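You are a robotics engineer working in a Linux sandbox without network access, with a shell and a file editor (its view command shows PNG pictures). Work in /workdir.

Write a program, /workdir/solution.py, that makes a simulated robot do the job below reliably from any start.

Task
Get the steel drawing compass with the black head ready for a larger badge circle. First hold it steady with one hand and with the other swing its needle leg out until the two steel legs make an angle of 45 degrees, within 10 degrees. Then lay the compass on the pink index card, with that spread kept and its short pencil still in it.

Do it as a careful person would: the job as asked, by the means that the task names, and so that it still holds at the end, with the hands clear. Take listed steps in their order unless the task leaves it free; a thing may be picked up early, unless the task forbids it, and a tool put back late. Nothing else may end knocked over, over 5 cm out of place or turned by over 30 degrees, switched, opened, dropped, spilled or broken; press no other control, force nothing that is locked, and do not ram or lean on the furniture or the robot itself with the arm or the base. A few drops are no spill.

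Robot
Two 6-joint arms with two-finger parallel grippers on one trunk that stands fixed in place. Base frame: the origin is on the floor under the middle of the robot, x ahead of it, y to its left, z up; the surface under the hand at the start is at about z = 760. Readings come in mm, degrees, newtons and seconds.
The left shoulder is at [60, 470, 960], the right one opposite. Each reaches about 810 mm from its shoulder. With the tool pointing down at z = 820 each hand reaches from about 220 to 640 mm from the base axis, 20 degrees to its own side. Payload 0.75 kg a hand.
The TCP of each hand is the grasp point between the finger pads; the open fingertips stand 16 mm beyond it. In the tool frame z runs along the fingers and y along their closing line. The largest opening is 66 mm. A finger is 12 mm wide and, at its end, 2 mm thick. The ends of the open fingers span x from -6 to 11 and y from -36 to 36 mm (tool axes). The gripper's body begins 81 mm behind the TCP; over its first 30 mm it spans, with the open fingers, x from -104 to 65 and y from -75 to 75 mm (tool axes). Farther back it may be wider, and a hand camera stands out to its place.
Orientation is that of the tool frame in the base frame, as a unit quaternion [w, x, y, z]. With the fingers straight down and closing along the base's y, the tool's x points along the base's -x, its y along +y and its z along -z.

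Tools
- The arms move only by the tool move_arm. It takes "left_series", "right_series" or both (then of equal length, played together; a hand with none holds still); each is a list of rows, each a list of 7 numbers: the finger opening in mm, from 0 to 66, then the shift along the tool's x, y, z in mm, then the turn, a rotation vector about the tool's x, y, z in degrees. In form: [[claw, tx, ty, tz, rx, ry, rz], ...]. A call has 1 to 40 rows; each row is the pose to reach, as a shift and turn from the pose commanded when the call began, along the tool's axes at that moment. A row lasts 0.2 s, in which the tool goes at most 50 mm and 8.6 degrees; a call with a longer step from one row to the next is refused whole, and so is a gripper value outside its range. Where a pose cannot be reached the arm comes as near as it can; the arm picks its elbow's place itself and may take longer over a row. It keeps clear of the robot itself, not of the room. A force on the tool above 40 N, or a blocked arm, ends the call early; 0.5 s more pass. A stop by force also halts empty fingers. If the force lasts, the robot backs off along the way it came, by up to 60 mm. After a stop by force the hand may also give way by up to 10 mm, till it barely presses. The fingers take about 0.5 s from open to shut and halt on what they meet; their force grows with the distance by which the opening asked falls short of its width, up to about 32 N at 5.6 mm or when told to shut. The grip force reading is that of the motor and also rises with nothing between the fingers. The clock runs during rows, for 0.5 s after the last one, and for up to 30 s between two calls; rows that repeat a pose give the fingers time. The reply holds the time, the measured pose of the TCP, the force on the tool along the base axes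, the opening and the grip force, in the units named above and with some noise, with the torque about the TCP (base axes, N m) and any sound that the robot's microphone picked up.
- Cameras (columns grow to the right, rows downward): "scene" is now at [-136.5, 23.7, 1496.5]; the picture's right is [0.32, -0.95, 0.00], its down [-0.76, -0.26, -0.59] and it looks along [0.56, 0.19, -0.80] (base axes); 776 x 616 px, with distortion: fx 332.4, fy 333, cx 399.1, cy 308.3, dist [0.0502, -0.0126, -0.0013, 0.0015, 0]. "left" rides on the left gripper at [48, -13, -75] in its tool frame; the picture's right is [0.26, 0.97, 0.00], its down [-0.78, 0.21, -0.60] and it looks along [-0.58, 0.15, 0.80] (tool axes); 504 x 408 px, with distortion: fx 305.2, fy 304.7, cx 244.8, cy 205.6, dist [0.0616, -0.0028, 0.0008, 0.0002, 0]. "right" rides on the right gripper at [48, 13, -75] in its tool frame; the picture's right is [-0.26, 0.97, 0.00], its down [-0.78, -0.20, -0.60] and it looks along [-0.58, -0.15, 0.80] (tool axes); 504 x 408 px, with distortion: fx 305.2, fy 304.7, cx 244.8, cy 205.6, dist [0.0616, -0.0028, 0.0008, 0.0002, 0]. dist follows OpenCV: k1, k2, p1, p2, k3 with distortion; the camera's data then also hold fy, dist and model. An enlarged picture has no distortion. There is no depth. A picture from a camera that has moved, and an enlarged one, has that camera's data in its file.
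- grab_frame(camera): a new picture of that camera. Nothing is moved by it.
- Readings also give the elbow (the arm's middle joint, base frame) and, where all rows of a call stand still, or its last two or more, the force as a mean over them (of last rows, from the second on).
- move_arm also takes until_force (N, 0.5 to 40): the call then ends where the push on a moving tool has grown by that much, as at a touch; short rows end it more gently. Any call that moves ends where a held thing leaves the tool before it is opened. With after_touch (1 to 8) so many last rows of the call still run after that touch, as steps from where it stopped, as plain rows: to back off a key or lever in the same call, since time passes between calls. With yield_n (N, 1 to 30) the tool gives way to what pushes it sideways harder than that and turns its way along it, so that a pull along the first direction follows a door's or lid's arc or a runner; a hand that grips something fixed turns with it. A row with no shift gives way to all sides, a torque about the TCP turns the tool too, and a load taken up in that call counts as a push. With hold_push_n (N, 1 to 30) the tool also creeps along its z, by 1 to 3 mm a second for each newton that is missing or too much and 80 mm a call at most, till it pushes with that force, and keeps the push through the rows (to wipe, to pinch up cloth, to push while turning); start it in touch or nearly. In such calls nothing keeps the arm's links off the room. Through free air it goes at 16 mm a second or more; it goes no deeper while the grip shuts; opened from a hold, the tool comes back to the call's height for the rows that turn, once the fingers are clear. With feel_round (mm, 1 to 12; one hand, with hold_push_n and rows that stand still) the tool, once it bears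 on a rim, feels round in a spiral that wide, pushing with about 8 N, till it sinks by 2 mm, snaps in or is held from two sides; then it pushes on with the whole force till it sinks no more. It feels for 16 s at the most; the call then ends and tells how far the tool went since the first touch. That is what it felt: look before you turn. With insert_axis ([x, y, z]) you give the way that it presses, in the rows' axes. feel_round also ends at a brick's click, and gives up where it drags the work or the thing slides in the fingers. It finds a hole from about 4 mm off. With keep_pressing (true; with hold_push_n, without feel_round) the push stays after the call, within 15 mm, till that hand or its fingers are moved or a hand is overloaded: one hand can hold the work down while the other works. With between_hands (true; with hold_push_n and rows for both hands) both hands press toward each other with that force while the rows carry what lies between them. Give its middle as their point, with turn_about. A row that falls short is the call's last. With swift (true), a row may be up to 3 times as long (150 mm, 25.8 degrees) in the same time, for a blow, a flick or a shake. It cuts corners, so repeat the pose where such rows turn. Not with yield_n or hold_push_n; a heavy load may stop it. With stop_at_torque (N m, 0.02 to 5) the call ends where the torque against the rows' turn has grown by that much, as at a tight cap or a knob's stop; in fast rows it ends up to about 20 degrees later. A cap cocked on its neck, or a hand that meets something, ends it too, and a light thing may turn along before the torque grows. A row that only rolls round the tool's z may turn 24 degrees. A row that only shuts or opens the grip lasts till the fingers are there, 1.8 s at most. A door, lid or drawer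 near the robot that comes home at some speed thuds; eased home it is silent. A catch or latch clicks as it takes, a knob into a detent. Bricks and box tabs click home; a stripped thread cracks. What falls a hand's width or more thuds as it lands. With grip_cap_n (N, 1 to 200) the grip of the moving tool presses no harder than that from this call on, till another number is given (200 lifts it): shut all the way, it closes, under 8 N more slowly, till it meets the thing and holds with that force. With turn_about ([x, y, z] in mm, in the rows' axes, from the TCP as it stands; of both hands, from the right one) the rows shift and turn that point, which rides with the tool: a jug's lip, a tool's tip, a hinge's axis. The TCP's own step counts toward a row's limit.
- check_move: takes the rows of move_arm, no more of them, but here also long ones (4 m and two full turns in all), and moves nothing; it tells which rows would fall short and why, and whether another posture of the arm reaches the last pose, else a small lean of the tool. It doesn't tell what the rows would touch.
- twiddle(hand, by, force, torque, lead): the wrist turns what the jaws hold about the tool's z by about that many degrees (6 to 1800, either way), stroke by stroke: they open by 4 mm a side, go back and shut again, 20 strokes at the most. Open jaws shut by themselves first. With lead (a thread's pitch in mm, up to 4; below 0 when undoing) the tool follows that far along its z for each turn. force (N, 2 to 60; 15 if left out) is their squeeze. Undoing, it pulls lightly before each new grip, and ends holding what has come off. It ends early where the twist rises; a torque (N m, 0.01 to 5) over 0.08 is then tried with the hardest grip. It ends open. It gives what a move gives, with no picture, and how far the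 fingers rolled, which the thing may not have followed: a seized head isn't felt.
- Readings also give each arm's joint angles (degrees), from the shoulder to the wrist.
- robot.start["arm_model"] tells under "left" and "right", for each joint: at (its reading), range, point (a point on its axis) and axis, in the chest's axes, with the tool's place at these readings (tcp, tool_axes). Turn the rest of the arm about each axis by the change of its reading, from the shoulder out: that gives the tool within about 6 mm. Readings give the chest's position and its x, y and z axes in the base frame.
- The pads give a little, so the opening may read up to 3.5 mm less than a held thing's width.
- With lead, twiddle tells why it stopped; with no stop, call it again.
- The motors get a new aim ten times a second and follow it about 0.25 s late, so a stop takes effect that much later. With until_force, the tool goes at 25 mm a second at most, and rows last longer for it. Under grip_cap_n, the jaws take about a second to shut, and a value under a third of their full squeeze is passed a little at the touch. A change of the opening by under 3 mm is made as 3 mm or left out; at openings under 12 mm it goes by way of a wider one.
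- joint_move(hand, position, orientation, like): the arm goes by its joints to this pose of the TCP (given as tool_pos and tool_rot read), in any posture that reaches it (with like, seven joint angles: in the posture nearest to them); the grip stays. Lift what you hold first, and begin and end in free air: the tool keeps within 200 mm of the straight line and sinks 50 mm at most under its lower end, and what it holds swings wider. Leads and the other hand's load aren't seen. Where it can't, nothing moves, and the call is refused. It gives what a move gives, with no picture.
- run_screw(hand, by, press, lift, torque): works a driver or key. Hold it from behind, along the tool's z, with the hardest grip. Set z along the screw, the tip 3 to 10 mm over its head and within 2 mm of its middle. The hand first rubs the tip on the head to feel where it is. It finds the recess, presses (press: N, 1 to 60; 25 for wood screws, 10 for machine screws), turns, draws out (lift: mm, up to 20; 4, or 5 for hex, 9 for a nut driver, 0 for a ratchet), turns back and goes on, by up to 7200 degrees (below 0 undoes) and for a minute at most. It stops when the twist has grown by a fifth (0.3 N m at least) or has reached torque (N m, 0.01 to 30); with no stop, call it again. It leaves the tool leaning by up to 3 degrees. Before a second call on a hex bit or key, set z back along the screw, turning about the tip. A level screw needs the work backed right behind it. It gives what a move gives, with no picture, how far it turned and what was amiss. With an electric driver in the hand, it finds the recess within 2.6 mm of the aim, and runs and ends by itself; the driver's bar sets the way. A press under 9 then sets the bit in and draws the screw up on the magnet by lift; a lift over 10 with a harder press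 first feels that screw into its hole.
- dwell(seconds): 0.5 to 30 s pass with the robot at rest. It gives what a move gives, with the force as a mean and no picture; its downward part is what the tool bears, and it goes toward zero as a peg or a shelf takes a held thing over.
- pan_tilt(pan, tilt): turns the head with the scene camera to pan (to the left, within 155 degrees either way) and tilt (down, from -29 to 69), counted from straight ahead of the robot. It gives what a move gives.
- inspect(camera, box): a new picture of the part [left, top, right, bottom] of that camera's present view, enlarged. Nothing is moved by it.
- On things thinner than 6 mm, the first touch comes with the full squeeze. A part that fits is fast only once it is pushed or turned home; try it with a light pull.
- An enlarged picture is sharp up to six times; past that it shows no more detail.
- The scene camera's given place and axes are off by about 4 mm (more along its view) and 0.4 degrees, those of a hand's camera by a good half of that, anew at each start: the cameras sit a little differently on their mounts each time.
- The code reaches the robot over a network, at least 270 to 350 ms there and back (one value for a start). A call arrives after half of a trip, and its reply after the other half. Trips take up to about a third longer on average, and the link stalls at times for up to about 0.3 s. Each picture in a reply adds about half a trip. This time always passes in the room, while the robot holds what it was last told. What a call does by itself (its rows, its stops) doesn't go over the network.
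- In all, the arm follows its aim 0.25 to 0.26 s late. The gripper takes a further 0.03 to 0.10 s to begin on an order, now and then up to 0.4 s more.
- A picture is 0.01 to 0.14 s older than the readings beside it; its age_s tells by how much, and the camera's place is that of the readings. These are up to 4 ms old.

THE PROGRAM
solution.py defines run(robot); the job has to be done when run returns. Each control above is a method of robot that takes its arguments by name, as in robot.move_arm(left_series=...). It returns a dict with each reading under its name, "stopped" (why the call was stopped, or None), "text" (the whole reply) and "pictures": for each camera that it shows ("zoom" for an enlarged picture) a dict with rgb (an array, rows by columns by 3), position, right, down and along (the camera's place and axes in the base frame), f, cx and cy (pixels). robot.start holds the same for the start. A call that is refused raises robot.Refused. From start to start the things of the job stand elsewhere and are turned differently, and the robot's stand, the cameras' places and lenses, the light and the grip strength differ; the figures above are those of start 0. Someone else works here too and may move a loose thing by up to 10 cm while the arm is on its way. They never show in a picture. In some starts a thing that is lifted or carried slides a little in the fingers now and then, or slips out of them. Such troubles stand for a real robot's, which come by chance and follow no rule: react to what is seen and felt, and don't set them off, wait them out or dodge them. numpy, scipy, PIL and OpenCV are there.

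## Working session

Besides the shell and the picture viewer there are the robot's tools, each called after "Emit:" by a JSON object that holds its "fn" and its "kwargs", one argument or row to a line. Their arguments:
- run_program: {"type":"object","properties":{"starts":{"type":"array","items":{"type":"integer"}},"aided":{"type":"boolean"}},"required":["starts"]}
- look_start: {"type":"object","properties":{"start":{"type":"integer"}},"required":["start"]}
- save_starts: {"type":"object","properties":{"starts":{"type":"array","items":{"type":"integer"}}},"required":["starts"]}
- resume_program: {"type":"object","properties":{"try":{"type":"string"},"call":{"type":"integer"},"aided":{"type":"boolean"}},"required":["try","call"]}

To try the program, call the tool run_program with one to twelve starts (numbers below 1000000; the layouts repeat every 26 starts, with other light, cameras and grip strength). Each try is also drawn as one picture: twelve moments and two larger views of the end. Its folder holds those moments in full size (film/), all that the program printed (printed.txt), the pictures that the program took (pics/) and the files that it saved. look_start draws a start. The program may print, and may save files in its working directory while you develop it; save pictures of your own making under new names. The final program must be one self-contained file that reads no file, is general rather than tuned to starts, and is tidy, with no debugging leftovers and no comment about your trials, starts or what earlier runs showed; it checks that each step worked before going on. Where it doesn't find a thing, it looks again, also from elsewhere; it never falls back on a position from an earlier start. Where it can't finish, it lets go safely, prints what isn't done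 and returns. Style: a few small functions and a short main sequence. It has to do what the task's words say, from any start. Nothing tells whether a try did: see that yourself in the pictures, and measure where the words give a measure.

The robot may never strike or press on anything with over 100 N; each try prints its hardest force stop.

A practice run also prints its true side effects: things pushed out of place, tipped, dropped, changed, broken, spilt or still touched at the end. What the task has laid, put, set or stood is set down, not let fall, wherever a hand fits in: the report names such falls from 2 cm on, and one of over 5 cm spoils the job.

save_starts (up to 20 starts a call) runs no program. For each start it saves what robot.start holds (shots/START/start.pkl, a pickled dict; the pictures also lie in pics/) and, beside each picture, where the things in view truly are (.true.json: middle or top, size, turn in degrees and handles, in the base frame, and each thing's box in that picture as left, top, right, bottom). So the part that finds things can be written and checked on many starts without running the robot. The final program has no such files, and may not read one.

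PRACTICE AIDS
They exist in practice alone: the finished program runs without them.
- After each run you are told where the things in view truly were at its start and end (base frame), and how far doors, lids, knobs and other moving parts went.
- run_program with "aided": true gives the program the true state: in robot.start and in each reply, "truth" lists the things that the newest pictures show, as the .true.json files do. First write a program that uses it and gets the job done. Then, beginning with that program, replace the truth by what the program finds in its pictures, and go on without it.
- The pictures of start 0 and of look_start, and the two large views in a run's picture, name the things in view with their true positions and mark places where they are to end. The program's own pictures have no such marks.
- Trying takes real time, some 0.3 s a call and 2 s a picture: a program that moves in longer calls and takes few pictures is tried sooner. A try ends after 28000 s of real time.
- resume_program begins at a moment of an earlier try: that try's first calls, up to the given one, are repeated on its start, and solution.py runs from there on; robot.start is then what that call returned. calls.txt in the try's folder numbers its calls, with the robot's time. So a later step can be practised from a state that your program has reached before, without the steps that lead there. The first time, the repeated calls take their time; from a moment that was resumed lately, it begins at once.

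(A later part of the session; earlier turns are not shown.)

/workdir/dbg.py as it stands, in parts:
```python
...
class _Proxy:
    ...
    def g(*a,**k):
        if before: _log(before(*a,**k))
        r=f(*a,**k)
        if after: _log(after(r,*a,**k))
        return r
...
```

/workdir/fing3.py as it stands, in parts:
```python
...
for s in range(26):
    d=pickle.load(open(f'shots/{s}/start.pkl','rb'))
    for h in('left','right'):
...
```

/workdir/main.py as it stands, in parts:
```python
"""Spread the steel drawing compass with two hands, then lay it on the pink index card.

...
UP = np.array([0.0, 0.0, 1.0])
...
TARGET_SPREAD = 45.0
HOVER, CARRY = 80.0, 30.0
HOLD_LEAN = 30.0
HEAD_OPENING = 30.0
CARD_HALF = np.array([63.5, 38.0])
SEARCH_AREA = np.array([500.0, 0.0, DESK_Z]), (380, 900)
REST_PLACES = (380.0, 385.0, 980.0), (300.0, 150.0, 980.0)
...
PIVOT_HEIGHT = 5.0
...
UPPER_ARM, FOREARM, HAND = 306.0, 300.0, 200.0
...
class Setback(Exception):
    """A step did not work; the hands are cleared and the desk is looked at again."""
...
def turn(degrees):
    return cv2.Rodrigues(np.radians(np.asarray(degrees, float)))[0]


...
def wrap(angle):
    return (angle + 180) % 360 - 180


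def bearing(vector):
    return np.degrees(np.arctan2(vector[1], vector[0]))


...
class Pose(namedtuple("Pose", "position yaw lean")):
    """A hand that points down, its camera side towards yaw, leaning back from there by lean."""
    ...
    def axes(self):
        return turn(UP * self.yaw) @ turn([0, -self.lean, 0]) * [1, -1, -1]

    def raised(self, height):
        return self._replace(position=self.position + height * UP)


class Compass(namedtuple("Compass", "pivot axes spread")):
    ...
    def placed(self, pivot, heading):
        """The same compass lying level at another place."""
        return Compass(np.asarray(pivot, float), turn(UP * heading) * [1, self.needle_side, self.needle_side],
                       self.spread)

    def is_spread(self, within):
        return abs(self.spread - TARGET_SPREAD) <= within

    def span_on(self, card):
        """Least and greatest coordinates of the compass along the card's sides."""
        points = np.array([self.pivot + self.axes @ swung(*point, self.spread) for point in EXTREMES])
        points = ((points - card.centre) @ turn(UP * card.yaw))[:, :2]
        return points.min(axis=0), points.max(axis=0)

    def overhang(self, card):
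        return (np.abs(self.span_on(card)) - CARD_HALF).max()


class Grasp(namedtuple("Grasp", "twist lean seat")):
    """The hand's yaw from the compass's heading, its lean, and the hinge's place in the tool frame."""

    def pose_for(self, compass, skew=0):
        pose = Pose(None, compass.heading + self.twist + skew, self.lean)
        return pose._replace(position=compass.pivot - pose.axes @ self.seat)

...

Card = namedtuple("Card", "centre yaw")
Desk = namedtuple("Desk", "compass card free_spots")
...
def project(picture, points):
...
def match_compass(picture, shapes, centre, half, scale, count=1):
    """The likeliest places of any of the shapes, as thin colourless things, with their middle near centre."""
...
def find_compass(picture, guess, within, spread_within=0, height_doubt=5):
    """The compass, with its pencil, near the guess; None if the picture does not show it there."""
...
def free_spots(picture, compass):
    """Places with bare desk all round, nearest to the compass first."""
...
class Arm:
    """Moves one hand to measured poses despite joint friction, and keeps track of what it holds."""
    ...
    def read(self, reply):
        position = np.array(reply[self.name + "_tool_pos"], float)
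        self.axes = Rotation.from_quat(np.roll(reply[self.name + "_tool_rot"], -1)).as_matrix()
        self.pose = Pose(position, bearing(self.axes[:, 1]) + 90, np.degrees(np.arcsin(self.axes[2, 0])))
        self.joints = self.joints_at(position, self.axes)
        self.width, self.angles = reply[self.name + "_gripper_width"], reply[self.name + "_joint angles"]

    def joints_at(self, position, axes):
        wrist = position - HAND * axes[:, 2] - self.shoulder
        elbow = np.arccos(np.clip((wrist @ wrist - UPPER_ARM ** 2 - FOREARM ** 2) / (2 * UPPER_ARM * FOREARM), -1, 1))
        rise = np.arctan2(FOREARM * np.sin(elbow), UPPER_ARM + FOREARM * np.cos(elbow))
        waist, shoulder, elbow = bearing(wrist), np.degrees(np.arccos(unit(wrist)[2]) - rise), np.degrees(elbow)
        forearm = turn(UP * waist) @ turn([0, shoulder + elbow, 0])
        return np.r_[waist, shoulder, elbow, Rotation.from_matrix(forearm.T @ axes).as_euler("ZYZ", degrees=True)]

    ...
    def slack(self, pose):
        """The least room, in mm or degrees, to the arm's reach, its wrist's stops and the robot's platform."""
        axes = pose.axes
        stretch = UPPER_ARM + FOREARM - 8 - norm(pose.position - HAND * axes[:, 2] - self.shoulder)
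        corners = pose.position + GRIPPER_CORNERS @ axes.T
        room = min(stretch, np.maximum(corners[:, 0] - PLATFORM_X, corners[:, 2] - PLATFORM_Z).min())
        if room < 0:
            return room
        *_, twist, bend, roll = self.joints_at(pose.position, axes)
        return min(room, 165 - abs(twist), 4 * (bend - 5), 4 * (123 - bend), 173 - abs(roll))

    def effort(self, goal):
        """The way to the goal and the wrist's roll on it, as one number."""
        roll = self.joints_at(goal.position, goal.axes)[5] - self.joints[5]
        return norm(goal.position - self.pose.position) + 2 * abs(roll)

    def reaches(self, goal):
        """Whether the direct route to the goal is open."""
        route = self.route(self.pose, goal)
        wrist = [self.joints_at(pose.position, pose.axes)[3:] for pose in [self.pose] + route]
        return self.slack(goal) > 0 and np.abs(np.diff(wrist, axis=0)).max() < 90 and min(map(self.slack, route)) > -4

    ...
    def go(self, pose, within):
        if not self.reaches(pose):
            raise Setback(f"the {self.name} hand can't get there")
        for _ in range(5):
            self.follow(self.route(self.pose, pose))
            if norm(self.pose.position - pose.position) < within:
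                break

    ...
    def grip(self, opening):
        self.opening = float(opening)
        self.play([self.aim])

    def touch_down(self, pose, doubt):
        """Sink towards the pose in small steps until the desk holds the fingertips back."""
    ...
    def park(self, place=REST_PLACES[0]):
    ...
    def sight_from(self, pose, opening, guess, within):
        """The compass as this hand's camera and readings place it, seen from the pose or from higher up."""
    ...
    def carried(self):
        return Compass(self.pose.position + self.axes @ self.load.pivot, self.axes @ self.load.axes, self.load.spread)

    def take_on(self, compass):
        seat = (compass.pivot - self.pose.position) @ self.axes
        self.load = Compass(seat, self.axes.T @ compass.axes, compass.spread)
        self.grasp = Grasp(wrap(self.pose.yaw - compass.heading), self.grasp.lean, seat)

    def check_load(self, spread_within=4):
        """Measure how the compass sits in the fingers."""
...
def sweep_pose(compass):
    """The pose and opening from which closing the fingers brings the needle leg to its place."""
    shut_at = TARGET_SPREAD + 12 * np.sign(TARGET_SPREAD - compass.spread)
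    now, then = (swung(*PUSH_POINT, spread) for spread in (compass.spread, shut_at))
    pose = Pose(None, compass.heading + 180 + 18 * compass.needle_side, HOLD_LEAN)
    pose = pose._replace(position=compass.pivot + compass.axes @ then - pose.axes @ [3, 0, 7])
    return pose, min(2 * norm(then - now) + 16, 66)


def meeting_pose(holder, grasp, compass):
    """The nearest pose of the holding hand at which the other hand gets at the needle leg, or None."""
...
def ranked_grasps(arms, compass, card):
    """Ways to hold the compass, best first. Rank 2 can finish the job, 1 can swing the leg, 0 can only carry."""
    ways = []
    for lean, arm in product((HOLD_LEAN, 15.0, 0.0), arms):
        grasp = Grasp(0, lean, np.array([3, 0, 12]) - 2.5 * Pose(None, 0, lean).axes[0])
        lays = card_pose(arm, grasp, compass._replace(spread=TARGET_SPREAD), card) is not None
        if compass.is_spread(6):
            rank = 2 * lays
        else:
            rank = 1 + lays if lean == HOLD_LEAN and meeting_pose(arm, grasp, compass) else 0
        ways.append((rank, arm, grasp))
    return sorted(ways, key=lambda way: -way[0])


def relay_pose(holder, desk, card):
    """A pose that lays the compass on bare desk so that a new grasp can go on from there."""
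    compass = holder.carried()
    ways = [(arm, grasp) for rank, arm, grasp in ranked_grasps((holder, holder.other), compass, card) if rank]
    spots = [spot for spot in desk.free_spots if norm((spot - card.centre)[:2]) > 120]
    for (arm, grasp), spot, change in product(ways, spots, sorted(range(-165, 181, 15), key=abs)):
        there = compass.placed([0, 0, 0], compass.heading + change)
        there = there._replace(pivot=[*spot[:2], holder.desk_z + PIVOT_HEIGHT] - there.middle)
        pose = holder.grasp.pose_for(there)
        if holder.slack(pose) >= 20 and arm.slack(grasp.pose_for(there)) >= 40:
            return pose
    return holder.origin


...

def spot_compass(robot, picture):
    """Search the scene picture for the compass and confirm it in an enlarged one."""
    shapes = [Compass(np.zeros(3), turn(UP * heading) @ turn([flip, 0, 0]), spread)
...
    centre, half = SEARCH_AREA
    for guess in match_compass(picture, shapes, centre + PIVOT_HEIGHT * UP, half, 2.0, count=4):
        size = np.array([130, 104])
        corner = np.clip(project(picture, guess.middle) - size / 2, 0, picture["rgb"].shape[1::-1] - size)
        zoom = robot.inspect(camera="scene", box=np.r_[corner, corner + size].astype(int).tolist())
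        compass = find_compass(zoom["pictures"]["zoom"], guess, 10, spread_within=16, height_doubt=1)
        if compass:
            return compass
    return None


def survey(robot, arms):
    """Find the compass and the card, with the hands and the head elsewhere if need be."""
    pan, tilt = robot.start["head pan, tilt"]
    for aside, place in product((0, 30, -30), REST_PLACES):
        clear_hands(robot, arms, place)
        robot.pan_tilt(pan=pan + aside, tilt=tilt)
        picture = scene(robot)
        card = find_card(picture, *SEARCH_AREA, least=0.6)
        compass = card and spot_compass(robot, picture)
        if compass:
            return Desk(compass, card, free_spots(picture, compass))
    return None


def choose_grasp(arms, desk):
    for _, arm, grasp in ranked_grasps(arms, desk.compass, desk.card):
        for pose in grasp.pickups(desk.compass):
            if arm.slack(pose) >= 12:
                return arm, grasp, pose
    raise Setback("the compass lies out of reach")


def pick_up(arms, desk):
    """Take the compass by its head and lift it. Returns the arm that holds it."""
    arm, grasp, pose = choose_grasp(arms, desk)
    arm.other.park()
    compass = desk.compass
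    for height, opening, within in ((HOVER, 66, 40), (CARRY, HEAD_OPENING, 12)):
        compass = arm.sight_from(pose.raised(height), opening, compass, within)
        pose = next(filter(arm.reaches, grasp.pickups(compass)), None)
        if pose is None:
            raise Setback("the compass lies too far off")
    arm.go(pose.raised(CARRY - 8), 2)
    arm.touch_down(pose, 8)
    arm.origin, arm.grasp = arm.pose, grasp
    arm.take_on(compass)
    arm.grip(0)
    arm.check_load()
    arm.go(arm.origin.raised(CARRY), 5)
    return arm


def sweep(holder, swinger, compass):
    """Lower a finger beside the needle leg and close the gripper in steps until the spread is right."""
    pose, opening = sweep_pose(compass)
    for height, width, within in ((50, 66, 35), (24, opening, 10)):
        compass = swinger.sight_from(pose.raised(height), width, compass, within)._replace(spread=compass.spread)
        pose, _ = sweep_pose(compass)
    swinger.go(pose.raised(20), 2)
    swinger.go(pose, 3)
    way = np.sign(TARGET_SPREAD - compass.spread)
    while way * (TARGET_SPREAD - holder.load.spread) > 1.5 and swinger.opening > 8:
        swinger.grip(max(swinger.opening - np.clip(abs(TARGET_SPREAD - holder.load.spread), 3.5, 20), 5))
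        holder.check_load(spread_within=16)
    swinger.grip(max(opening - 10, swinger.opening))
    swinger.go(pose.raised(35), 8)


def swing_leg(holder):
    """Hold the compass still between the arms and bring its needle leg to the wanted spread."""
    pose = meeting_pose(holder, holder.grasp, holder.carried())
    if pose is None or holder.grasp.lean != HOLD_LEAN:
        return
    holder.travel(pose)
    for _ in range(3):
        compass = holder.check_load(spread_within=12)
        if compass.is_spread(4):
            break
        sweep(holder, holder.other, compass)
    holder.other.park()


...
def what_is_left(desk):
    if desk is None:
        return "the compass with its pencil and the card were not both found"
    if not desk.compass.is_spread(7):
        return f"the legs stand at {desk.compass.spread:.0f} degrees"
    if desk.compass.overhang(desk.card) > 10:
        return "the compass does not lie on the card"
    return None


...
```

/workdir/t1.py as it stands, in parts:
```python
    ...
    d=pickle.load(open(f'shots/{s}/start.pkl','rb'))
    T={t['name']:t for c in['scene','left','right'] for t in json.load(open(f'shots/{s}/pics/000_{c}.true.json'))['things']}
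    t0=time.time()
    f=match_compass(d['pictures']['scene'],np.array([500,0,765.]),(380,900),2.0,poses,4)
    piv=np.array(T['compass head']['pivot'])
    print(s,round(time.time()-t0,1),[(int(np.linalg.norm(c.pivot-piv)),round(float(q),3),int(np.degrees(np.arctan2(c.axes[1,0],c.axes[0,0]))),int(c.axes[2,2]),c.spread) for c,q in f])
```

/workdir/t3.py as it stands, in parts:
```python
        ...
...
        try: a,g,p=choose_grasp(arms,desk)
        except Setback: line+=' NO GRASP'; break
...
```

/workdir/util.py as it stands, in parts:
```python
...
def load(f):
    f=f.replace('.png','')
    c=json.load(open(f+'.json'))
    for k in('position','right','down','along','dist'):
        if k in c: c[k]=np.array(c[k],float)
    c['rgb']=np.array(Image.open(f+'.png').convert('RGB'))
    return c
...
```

View /workdir/pics/m.png

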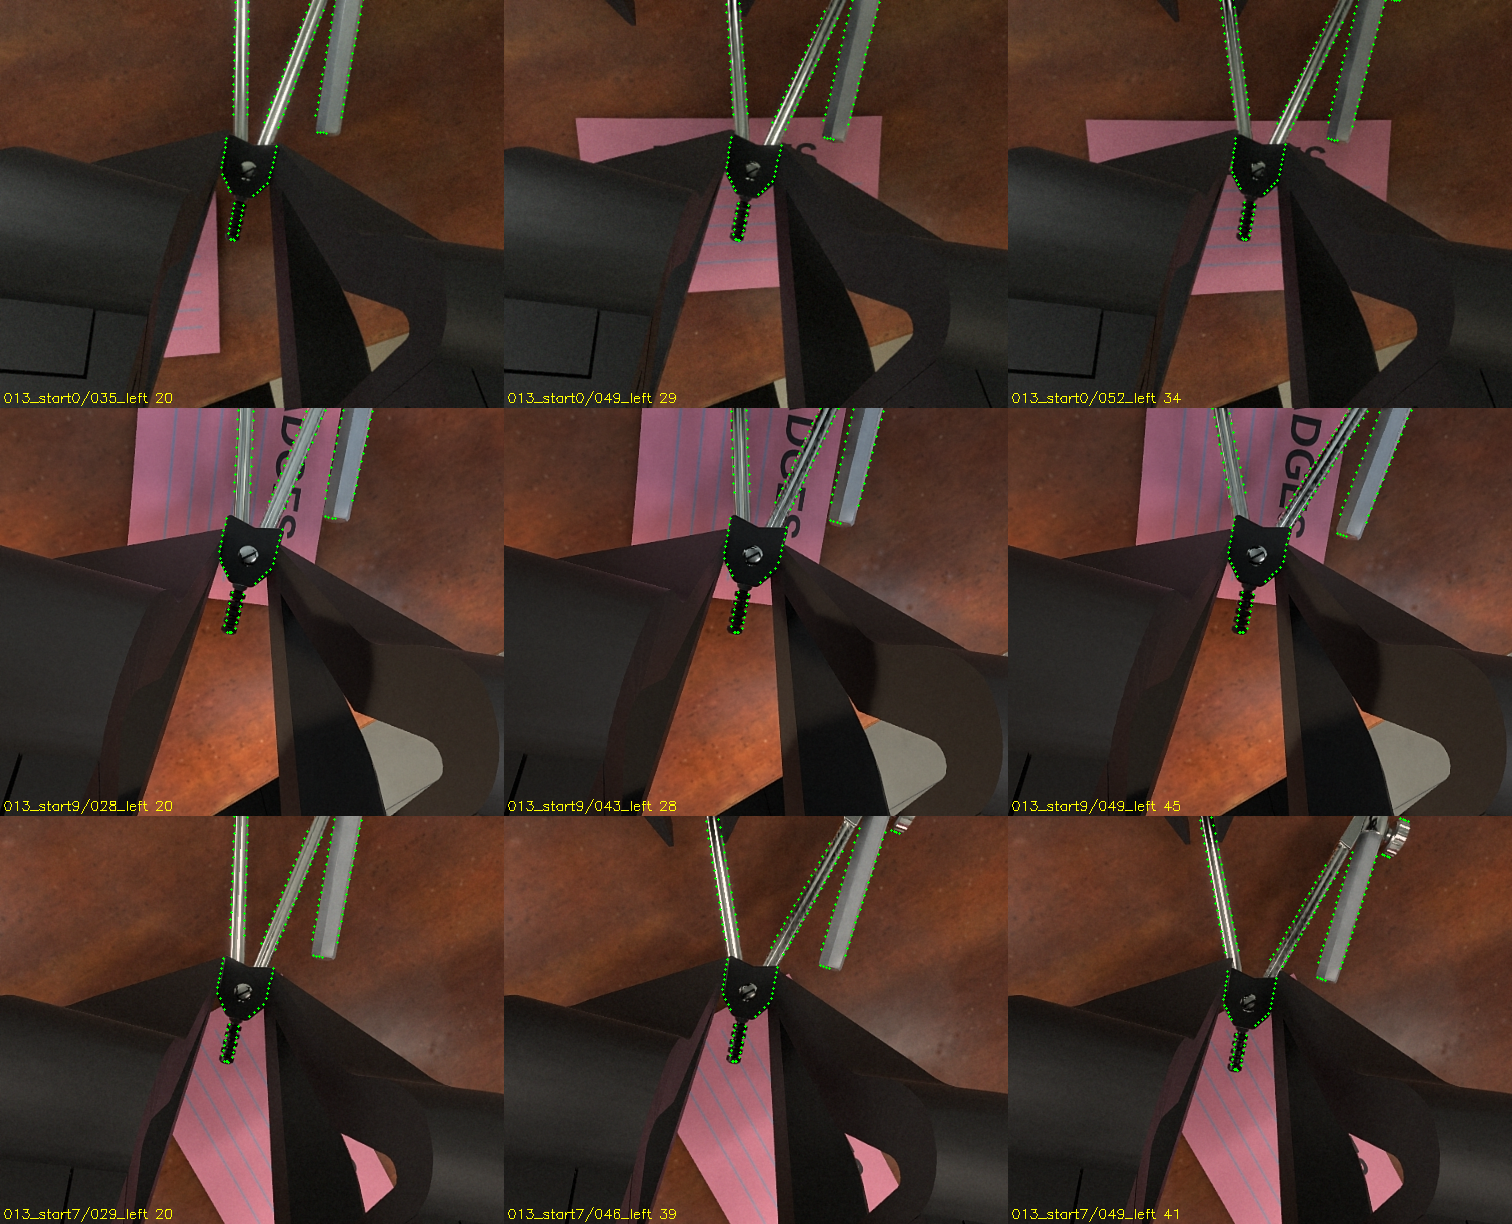

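```bash
cd /workdir && cat > fstat.py <<'E'
import re,glob,numpy as np,sys
D=[]
for f in glob.glob('runs/01*/log.txt')+glob.glob('runs/0[2-9]*/log.txt'):
    for l in open(f):
        m=re.match(r'\s+\d+ [\d.]+ [mj][lr] \[(.*?)\] q \[(.*?)\] F \[(.*?)\]',l)
        if m: q=np.array(m[2].split(),float); D.append((q[2],np.linalg.norm(np.array(m[3].split(),float)),q[4]))
D=np.array(D)
for a in range(20,120,10):
    s=D[(D[:,0]>=a)&(D[:,0]<a+10)]
    if len(s): print(a,len(s),np.percentile(s[:,1],[50,90,100]).round())
E
python fstat.py
```

```text
20 2 [22. 25. 26.]
30 95 [18. 32. 40.]
40 34 [16. 29. 33.]
50 155 [12. 27. 32.]
60 202 [10. 25. 29.]
70 85 [10. 23. 25.]
80 124 [11. 20. 23.]
90 74 [10. 18. 21.]
100 207 [11. 17. 18.]
110 78 [10. 16. 17.]
```

```bash
cd /workdir && cat > ed.py <<'E'
class Ed:
    def __init__(s,f='main.py'): s.f=f; s.s=open(f).read()
    def rep(s,a,b):
        assert s.s.count(a)==1,(s.s.count(a),a)
        s.s=s.s.replace(a,b)
    def between(s,a,b,new):
        i=s.s.index(a); j=s.s.index(b,i) if b else len(s.s)
        s.s=s.s[:i]+new+s.s[j:]
    def save(s): open(s.f,'w').write(s.s)
E
python - <<'E'
from ed import Ed
e=Ed()
e.between('    def pose_for(self, compass, skew=0):','Card = namedtuple','''    def pose_for(self, compass):
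        pose = Pose(None, compass.heading + self.twist, self.lean)
        return pose._replace(position=compass.pivot - pose.axes @ self.seat)


''')
e.rep('HEAD_OPENING = 30.0\n','''HEAD_OPENING = 30.0
SEAT = np.array([3.8, 0.0, 13.0])  # the hinge in the tool frame when the fingers leave the legs free to swing
''')
e.rep("stretch = UPPER_ARM + FOREARM - 8 - norm","stretch = UPPER_ARM + FOREARM - 20 - norm")
e.rep("grasp = Grasp(0, lean, np.array([3, 0, 12]) - 2.5 * Pose(None, 0, lean).axes[0])","grasp = Grasp(0, lean, SEAT)")
e.rep("shut_at = TARGET_SPREAD + 12 *","shut_at = TARGET_SPREAD + 14 *")
e.between('def choose_grasp','def sweep(holder','''def pick_up(arms, desk):
    """Take the compass by its head, anew if it sits badly, and lift it. Returns the arm that holds it."""
    arm, grasp = choose_grasp(arms, desk)
    arm.other.park()
    compass = desk.compass
    for height, opening, within in ((HOVER, 66, 40), (CARRY, HEAD_OPENING, 12)):
        compass = arm.sight_from(grasp.pose_for(compass).raised(height), opening, compass, within)
    pose = grasp.pose_for(compass)
    for allowed in (1.5, 2, np.inf):
        arm.go(pose.raised(CARRY - 8), 2)
        arm.touch_down(pose, 8)
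        arm.origin, arm.grasp = arm.pose, grasp
        arm.take_on(compass.placed(compass.pivot, arm.pose.yaw))
        arm.grip(0)
        compass = arm.check_load()
        ahead = (arm.load.pivot - SEAT) @ arm.load.axes[:, 0]
        if abs(ahead) < allowed:
            break
        arm.grip(HEAD_OPENING)
        pose = pose._replace(position=pose.position + ahead * compass.axes[:, 0])
    arm.go(arm.origin.raised(CARRY), 5)
    return arm


''')
e.rep('def relay_pose(','''def choose_grasp(arms, desk):
    """The best arm and grasp that get at the compass: square on, or askew where the wrist needs that."""
    ways = ranked_grasps(arms, desk.compass, desk.card)
    for margin, (_, arm, grasp), twist in product((18, 3), ways, (0, 7, -7, 14, -14)):
        pose = grasp._replace(twist=twist).pose_for(desk.compass)
        if min(arm.slack(pose), arm.slack(pose.raised(HOVER))) >= margin:
            return arm, grasp._replace(twist=twist)
    raise Setback("the compass lies out of reach")


def relay_pose(''')
e.between('def spot_compass','def survey','''def spot_compass(robot, picture, card):
    """Search the scene picture for the compass, on the card and all over, and confirm it in an enlarged one."""
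    shapes = [Compass(np.zeros(3), turn(UP * heading) @ turn([flip, 0, 0]), spread)
              for heading, flip, spread in product(range(0, 360, 10), (0, 180), (20, 45))]
    size = np.array([130, 104])
    for centre, half, count in ((card.centre, (50, 50), 1), (*SEARCH_AREA, 6)):
        for guess in match_compass(picture, shapes, centre + PIVOT_HEIGHT * UP, half, 2.0, count):
            corner = np.clip(project(picture, guess.middle) - size / 2, 0, picture["rgb"].shape[1::-1] - size)
            zoom = robot.inspect(camera="scene", box=np.r_[corner, corner + size].astype(int).tolist())
            compass = find_compass(zoom["pictures"]["zoom"], guess, 10, spread_within=16, height_doubt=1)
            if compass:
                return compass
    return None


''')
e.rep("spot_compass(robot, picture)\n","spot_compass(robot, picture, card)\n")
e.rep("if not desk.compass.is_spread(7):","if not desk.compass.is_spread(8):")
e.rep("        if compass.is_spread(4):\n            break","        if compass.is_spread(3):\n            break")
e.save()
t=Ed('t3.py')
t.rep("a,g,p=choose_grasp(arms,desk)","a,g=choose_grasp(arms,desk); p=g.pose_for(comp)")
t.save()
E
python t3.py | cut -c1-220
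```

```text
0 card [331. -35.] 73 | l 0,30 sl60 meet (342, -93, -40)(via) card (367, -7, -122) oh -2 sl 51 0.9
1 card [396. -72.] 89 | l 0,30 sl35 meet (342, -93, -40)(via) card (423, -35, -107) oh -2 sl 18 0.8
2 card [417. -80.] 149 | l 0,30 sl35 meet (342, -93, -40) card (396, -42, -43) oh -1 sl 22 0.8
3 card [ 364. -165.] 145 | l 0,30 sl35 meet (342, -93, -40) card (349, -121, -51) oh -2 sl 16 0.8
4 card [ 419. -183.] 59 | r 7,30 sl24 meet (370, 46, 20)(via) card (390, -207, 55) oh 1 sl 23 0.8
5 card [ 396. -142.] 74 | l 0,30 sl35 meet (342, -93, -40) relay (369, 56, 35) | r 0,30 sl41(via) card (364, -171, 62) oh -1 sl 26 1.1
6 card [679. 430.] 44 | l 14,30 sl30 meet (342, -93, -40) card (633, 423, 28) oh -2 sl 58 0.8
7 card [277. -89.] 177 | l 0,30 sl35 meet (342, -93, -40) relay (337, 84, 95) | r 0,30 sl48 card (312, -118, 161) oh -2 sl 103 1.2
8 card [316.  15.] 136 | l 0,30 sl64 meet (342, -93, -40)(via) card (311, 64, -68) oh 1 sl 16 0.8
9 card [ 389. -128.] 145 | l 0,30 sl64 meet (342, -93, -40) card (371, -88, -47) oh -1 sl 19 0.8
10 card [ 421. -122.] 94 | l 0,30 sl35 meet (342, -93, -40) relay (369, 48, 35) | r 0,30 sl41(via) card (396, -161, 78) oh -2 sl 78 1.2
11 card [281. -61.] 174 | l 0,30 sl35 meet (342, -93, -40) relay (369, 56, 35) | r 0,30 sl41(via) card (315, -91, 158) oh -2 sl 99 1.2
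12 card [ 333. -170.] 135 | l 0,30 sl35 meet (342, -93, -40) card (319, -132, -53) oh -0 sl 18 0.8
13 card [ 331. -195.] 4 | l 0,30 sl60 meet (342, -93, -40) relay (416, 18, 5) | r 0,30 sl42(via) card (370, -219, 168) oh -2 sl 118 1.1
14 card [454. -85.] 75 | l 0,30 sl35 meet (342, -93, -40) relay (369, 48, 35) | r 0,30 sl41(via) card (418, -114, 59) oh -2 sl 37 1.1
15 card [387. -55.] 23 | l 0,30 sl35 meet (342, -93, -40) relay (369, 56, 35) | r 0,30 sl41 card (351, -63, 23) oh 1 sl 18 1.2
16 card [ 346. -134.] 150 | l 0,30 sl35 meet (342, -93, -40) card (327, -91, -46) oh -2 sl 18 0.9
17 card [261. -37.] 129 | l 0,30 sl35 meet (342, -93, -40) relay (337, 84, 95) | r 0,30 sl48 card (263, -83, 113) oh -2 sl 21 1.3
18 card [ 330. -102.] 168 | l 0,30 sl61 meet (342, -93, -40) relay (395, 45, 20) | r 0,30 sl47(via) card (360, -136, 152) oh -2 sl 103 1.3
19 card [ 334. -149.] 141 | l 0,30 sl35 meet (342, -93, -40) card (319, -108, -51) oh -1 sl 18 0.9
20 card [ 373. -115.] 42 | l 0,30 sl64 meet (342, -93, -40) relay (420, 82, -17) ORIGIN | l 0,30 sl64 relay (420, 82, -17) ORIGIN | l 0,30 sl64 relay (420, 82, -17) ORIGIN | l 0,30 sl64 relay (420, 82, -17) ORIGIN 2.8
21 card [331. -25.] 17 | l 0,30 sl60 meet (342, -93, -40) relay (423, -67, -25) | r 0,15 sl56 card (371, -40, -179) oh -2 sl 22 1.2
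22 card [327. -71.] 134 | l 0,30 sl35 meet (342, -93, -40) card (314, -33, -54) oh -0 sl 18 0.8
23 card [310. -64.] 110 | l 0,30 sl35 meet (342, -93, -40)(via) card (322, -19, -86) oh -2 sl 51 0.9
24 card [333. -48.] 72 | l 0,30 sl60 meet (342, -93, -40)(via) card (370, -20, -123) oh -2 sl 38 0.8
25 card [ 366. -125.] 71 | l 0,30 sl35 meet (342, -93, -40) relay (369, 48, 35) | r 0,30 sl41(via) card (338, -153, 63) oh -0 sl 17 1.1
```

```bash
cd /workdir && python - <<'E'
from ed import Ed
e=Ed()
e.between('def card_pose','def choose_grasp','''def layings(holder, grasp, compass, card):
    """Yield the poses that centre the compass on the card, each after its flaw: overhang and want of slack."""
    for heading in np.arange(0, 360, 4) + card.yaw:
        there = compass.placed([*card.centre[:2], holder.desk_z + PIVOT_HEIGHT], heading)
        there = there._replace(pivot=there.pivot - turn(UP * card.yaw) @ [*np.mean(there.span_on(card), axis=0), 0])
        pose = grasp.pose_for(there)
        slack = holder.slack(pose)
        if slack >= 3:
            yield there.overhang(card) + max(15 - slack, 0) / 2, pose


def laying_flaws(arms, compass, card):
    """For each arm and lean, the least flaw with which it can lay the spread compass on the card."""
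    compass = compass._replace(spread=TARGET_SPREAD)
    return {(arm, lean): min((flaw for flaw, _ in layings(arm, Grasp(0, lean, SEAT), compass, card)), default=np.inf)
            for lean, arm in product((HOLD_LEAN, 15.0, 0.0), arms)}


def card_pose(holder, card, leeway):
    """The pose that lays the held compass on the card, unless another grasp does it better by over leeway."""
    compass = holder.carried()
    allowed = min(laying_flaws((holder, holder.other), compass, card).values()) + leeway
    options = [(flaw + holder.effort(pose) / 100, pose)
               for flaw, pose in layings(holder, holder.grasp, compass, card) if flaw <= allowed]
    return min(options, key=lambda option: option[0])[1] if options else None


def ranked_grasps(arms, compass, card):
    """Ways to hold the compass, best first. Rank 2 can finish the job, 1 can swing the leg, 0 can only carry."""
    flaws, ways = laying_flaws(arms, compass, card), []
    for (arm, lean), flaw in flaws.items():
        grasp, lays = Grasp(0, lean, SEAT), flaw < min(flaws.values()) + 4
        if compass.is_spread(6):
            rank = 2 * lays
        else:
            rank = 1 + lays if lean == HOLD_LEAN and meeting_pose(arm, grasp, compass) else 0
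        ways.append((rank, arm, grasp))
    return sorted(ways, key=lambda way: -way[0])


''')
e.rep('''        limits = dict(overhang=8, margin=3) if seen else dict(overhang=2, margin=15)
        pose = card_pose(holder, holder.grasp, holder.carried(), card, **limits)
''','''        pose = card_pose(holder, card, leeway=10 if seen else 6)
''')
e.save()
E
cat > t3.py <<'E'
from main import *
import main,pickle,json,time,sys
np.set_printoptions(precision=0,suppress=True,linewidth=200)
class Rb: pass
def P(p): return None if p is None else (*map(int,p.position[:2]),int(wrap(p.yaw)))
def put(a,pose): a.pose=pose; a.axes=pose.axes; a.joints=a.joints_at(pose.position,pose.axes)
def trav(a,pose):
    r=''
    if not a.reaches(pose):
        spot = np.array([400, 240 * a.side, max(pose.position[2], a.pose.position[2])]); v=Pose(spot, bearing(a.shoulder - spot), pose.lean)
        r='(via)' if a.reaches(v) else '(VIA FAIL1)'; put(a,v)
        if not a.reaches(pose): r+='(VIA FAIL2)'
    put(a,pose); return r
def sim(s,rng=None):
    d=pickle.load(open(f'shots/{s}/start.pkl','rb')); rb=Rb(); rb.start=d
    T={t['name']:t for c in['scene','left','right'] for t in json.load(open(f'shots/{s}/pics/000_{c}.true.json'))['things']}
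    arms=Arm(rb,'left'),Arm(rb,'right'); arms[0].other,arms[1].other=arms[::-1]
    t0=time.time(); pic=d['pictures']['scene']
    tc=T['index card']; cc=np.array(tc['centre'],float)
    piv=np.array(T['compass head']['pivot'],float)
    comp=c0=Compass(piv,turn(UP*(27.5 if s%26==6 else -17.5)),20)
    yaw=tc['yaw']
    if rng is not None:
        while 1:
            sh=turn(UP*rng.uniform(0,360))@[rng.uniform(40,100),0,0]; which=rng.random()<.6
            c2=cc+sh*which; comp=Compass(piv+sh*(not which),turn(UP*(not which)*rng.uniform(-25,25))@c0.axes,20)
            if min(c2[0]-50,comp.pivot[0]-30)>piv[0]-200 and norm(c2-comp.middle)>110: break
        cc=c2
    line=f"{s} card {cc[:2]} {yaw%180:.0f} c {comp.pivot[:2]} {comp.heading:.0f}"
    card=Card(cc,yaw); ok=False
    for rnd in range(4):
        desk=Desk(comp,card,sorted(free_spots(pic,c0),key=lambda p:norm(p-comp.middle)))
        for a in arms: put(a,Pose(np.array([380,385*a.side,980.]),bearing(a.shoulder-[380,385*a.side,980.]),0.))
        try: a,g=choose_grasp(arms,desk); p=g.pose_for(comp)
        except Setback: line+=' NO GRASP'; break
        line+=f" | {a.name[0]} {wrap(p.yaw-comp.heading):.0f},{g.lean:.0f} sl{a.slack(p):.0f}"+trav(a,p.raised(HOVER))+trav(a,p)
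        a.origin=a.pose; a.grasp=g
        a.take_on(comp.placed(comp.pivot,a.pose.yaw)); put(a,a.pose.raised(CARRY))
        if not comp.is_spread(6) and g.lean==30:
            m=meeting_pose(a,a.grasp,a.carried()); line+=f" meet {P(m)}"
            if m: line+=trav(a,m); line+=trav(a.other,sweep_pose(a.carried())[0].raised(50)); a.load=a.load._replace(spread=45)
        p=card_pose(a,card,6) if a.load.is_spread(6) else None
        if p:
            line+=trav(a,p.raised(CARRY))+trav(a,p); oh=a.carried().overhang(card); line+=f" card {P(p)} oh {oh:.0f} sl {a.slack(p):.0f}"; ok=oh<7 and 'FAIL' not in line and rnd<2; break
        p=relay_pose(a,desk,card); line+=f" relay {P(p)}{' ORIGIN' if p is a.origin else ''}"+trav(a,p.raised(CARRY))+trav(a,p); comp=a.carried()
    return ok,line+f' {time.time()-t0:.1f}'
if sys.argv[1:2]==['r']:
    rng=np.random.default_rng(int(sys.argv[2]))
    for k in range(int(sys.argv[3])):
        ok,line=sim(k%26,rng)
        if not ok: print(line,flush=True)
else:
    for s in (map(int,sys.argv[1:]) if sys.argv[1:] else range(26)): print(sim(s)[1])
E
(OMP_NUM_THREADS=1 python t3.py r 1 156 > r1.txt &) ; OMP_NUM_THREADS=1 python t3.py | cut -c1-220; sleep 200; cut -c1-260 r1.txt
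```

```text
0 card [331. -35.] 73 c [430.  30.] -18 | l 0,30 sl60 meet (342, -93, -40)(via) card (367, -7, -122) oh -2 sl 51 0.8
1 card [396. -72.] 89 c [380.  80.] -18 | l 0,30 sl35 meet (342, -93, -40)(via) card (423, -35, -107) oh -2 sl 18 0.9
2 card [417. -80.] 149 c [380.  80.] -18 | l 0,30 sl35 meet (342, -93, -40) card (399, -37, -47) oh -2 sl 14 0.8
3 card [ 364. -165.] 145 c [380.  80.] -18 | l 0,30 sl35 meet (342, -93, -40) card (349, -121, -51) oh -2 sl 16 0.8
4 card [ 419. -183.] 59 c [380.  30.] -18 | r 7,30 sl24 meet (370, 46, 20)(via) card (390, -207, 55) oh 1 sl 23 0.8
5 card [ 396. -142.] 74 c [380. 130.] -18 | l 0,30 sl35 meet (342, -93, -40)(via) card (388, -97, -86) oh 3 sl 18 0.8
6 card [679. 430.] 44 c [495. 679.] 28 | l 14,30 sl30 meet (342, -93, -40) card (633, 423, 28) oh -2 sl 58 0.8
7 card [277. -89.] 177 c [380. 180.] -18 | l 0,30 sl35 meet (342, -93, -40) relay (337, 84, 95) | r 0,30 sl48 card (312, -118, 161) oh -2 sl 103 1.3
8 card [316.  15.] 136 c [430.  80.] -18 | l 0,30 sl64 meet (342, -93, -40) card (304, 56, -56) oh -1 sl 7 0.9
9 card [ 389. -128.] 145 c [430.  80.] -18 | l 0,30 sl64 meet (342, -93, -40) card (371, -88, -47) oh -1 sl 19 0.8
10 card [ 421. -122.] 94 c [380.  80.] -18 | l 0,30 sl35 meet (342, -93, -40)(via) card (413, -83, -78) oh 2 sl 21 0.8
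11 card [281. -61.] 174 c [380. 130.] -18 | l 0,30 sl35 meet (342, -93, -40) relay (369, 56, 35) | r 0,30 sl41(via) card (315, -91, 158) oh -2 sl 99 1.3
12 card [ 333. -170.] 135 c [380.  80.] -18 | l 0,30 sl35 meet (342, -93, -40) card (319, -132, -53) oh -0 sl 18 0.8
13 card [ 331. -195.] 4 c [430.  30.] -18 | l 0,30 sl60 meet (342, -93, -40) relay (416, 18, 5) | r 0,30 sl42(via) card (370, -219, 168) oh -2 sl 118 1.2
14 card [454. -85.] 75 c [380.  80.] -18 | l 0,30 sl35 meet (342, -93, -40)(via) card (449, -42, -89) oh 2 sl 20 0.8
15 card [387. -55.] 23 c [380. 130.] -18 | l 0,30 sl35 meet (342, -93, -40) card (344, -49, 11) oh -1 sl 7 0.8
16 card [ 346. -134.] 150 c [380. 180.] -18 | l 0,30 sl35 meet (342, -93, -40) card (327, -91, -46) oh -2 sl 18 0.8
17 card [261. -37.] 129 c [380. 180.] -18 | l 0,30 sl35 meet (342, -93, -40) relay (337, 84, 95) | r 0,30 sl48 card (263, -83, 113) oh -2 sl 21 1.3
18 card [ 330. -102.] 168 c [430. 130.] -18 | l 0,30 sl61 meet (342, -93, -40) relay (395, 45, 20) | r 0,30 sl47(via) card (360, -136, 152) oh -2 sl 103 1.3
19 card [ 334. -149.] 141 c [380.  80.] -18 | l 0,30 sl35 meet (342, -93, -40) card (322, -104, -55) oh -2 sl 14 0.8
20 card [ 373. -115.] 42 c [430.  80.] -18 | l 0,30 sl64 meet (342, -93, -40) relay (303, 68, 95) | r 0,30 sl51 card (355, -156, 62) oh 3 sl 20 1.3
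21 card [331. -25.] 17 c [430.  30.] -18 | l 0,30 sl60 meet (342, -93, -40)(via) card (364, 1, -147) oh 2 sl 18 0.9
22 card [327. -71.] 134 c [380.  80.] -18 | l 0,30 sl35 meet (342, -93, -40) card (314, -33, -54) oh -0 sl 18 0.8
23 card [310. -64.] 110 c [380. 130.] -18 | l 0,30 sl35 meet (342, -93, -40)(via) card (322, -19, -86) oh -2 sl 51 0.9
24 card [333. -48.] 72 c [430.  30.] -18 | l 0,30 sl60 meet (342, -93, -40)(via) card (370, -20, -123) oh -2 sl 38 0.8
25 card [ 366. -125.] 71 c [380.  80.] -18 | l 0,30 sl35 meet (342, -93, -40)(via) card (374, -87, -100) oh 2 sl 19 0.8
```

```bash
cd /workdir && pgrep -f t3.py; cat r1.txt | cut -c1-260; cat main.py dbg.py > solution.py
```

```text
(no output)
```

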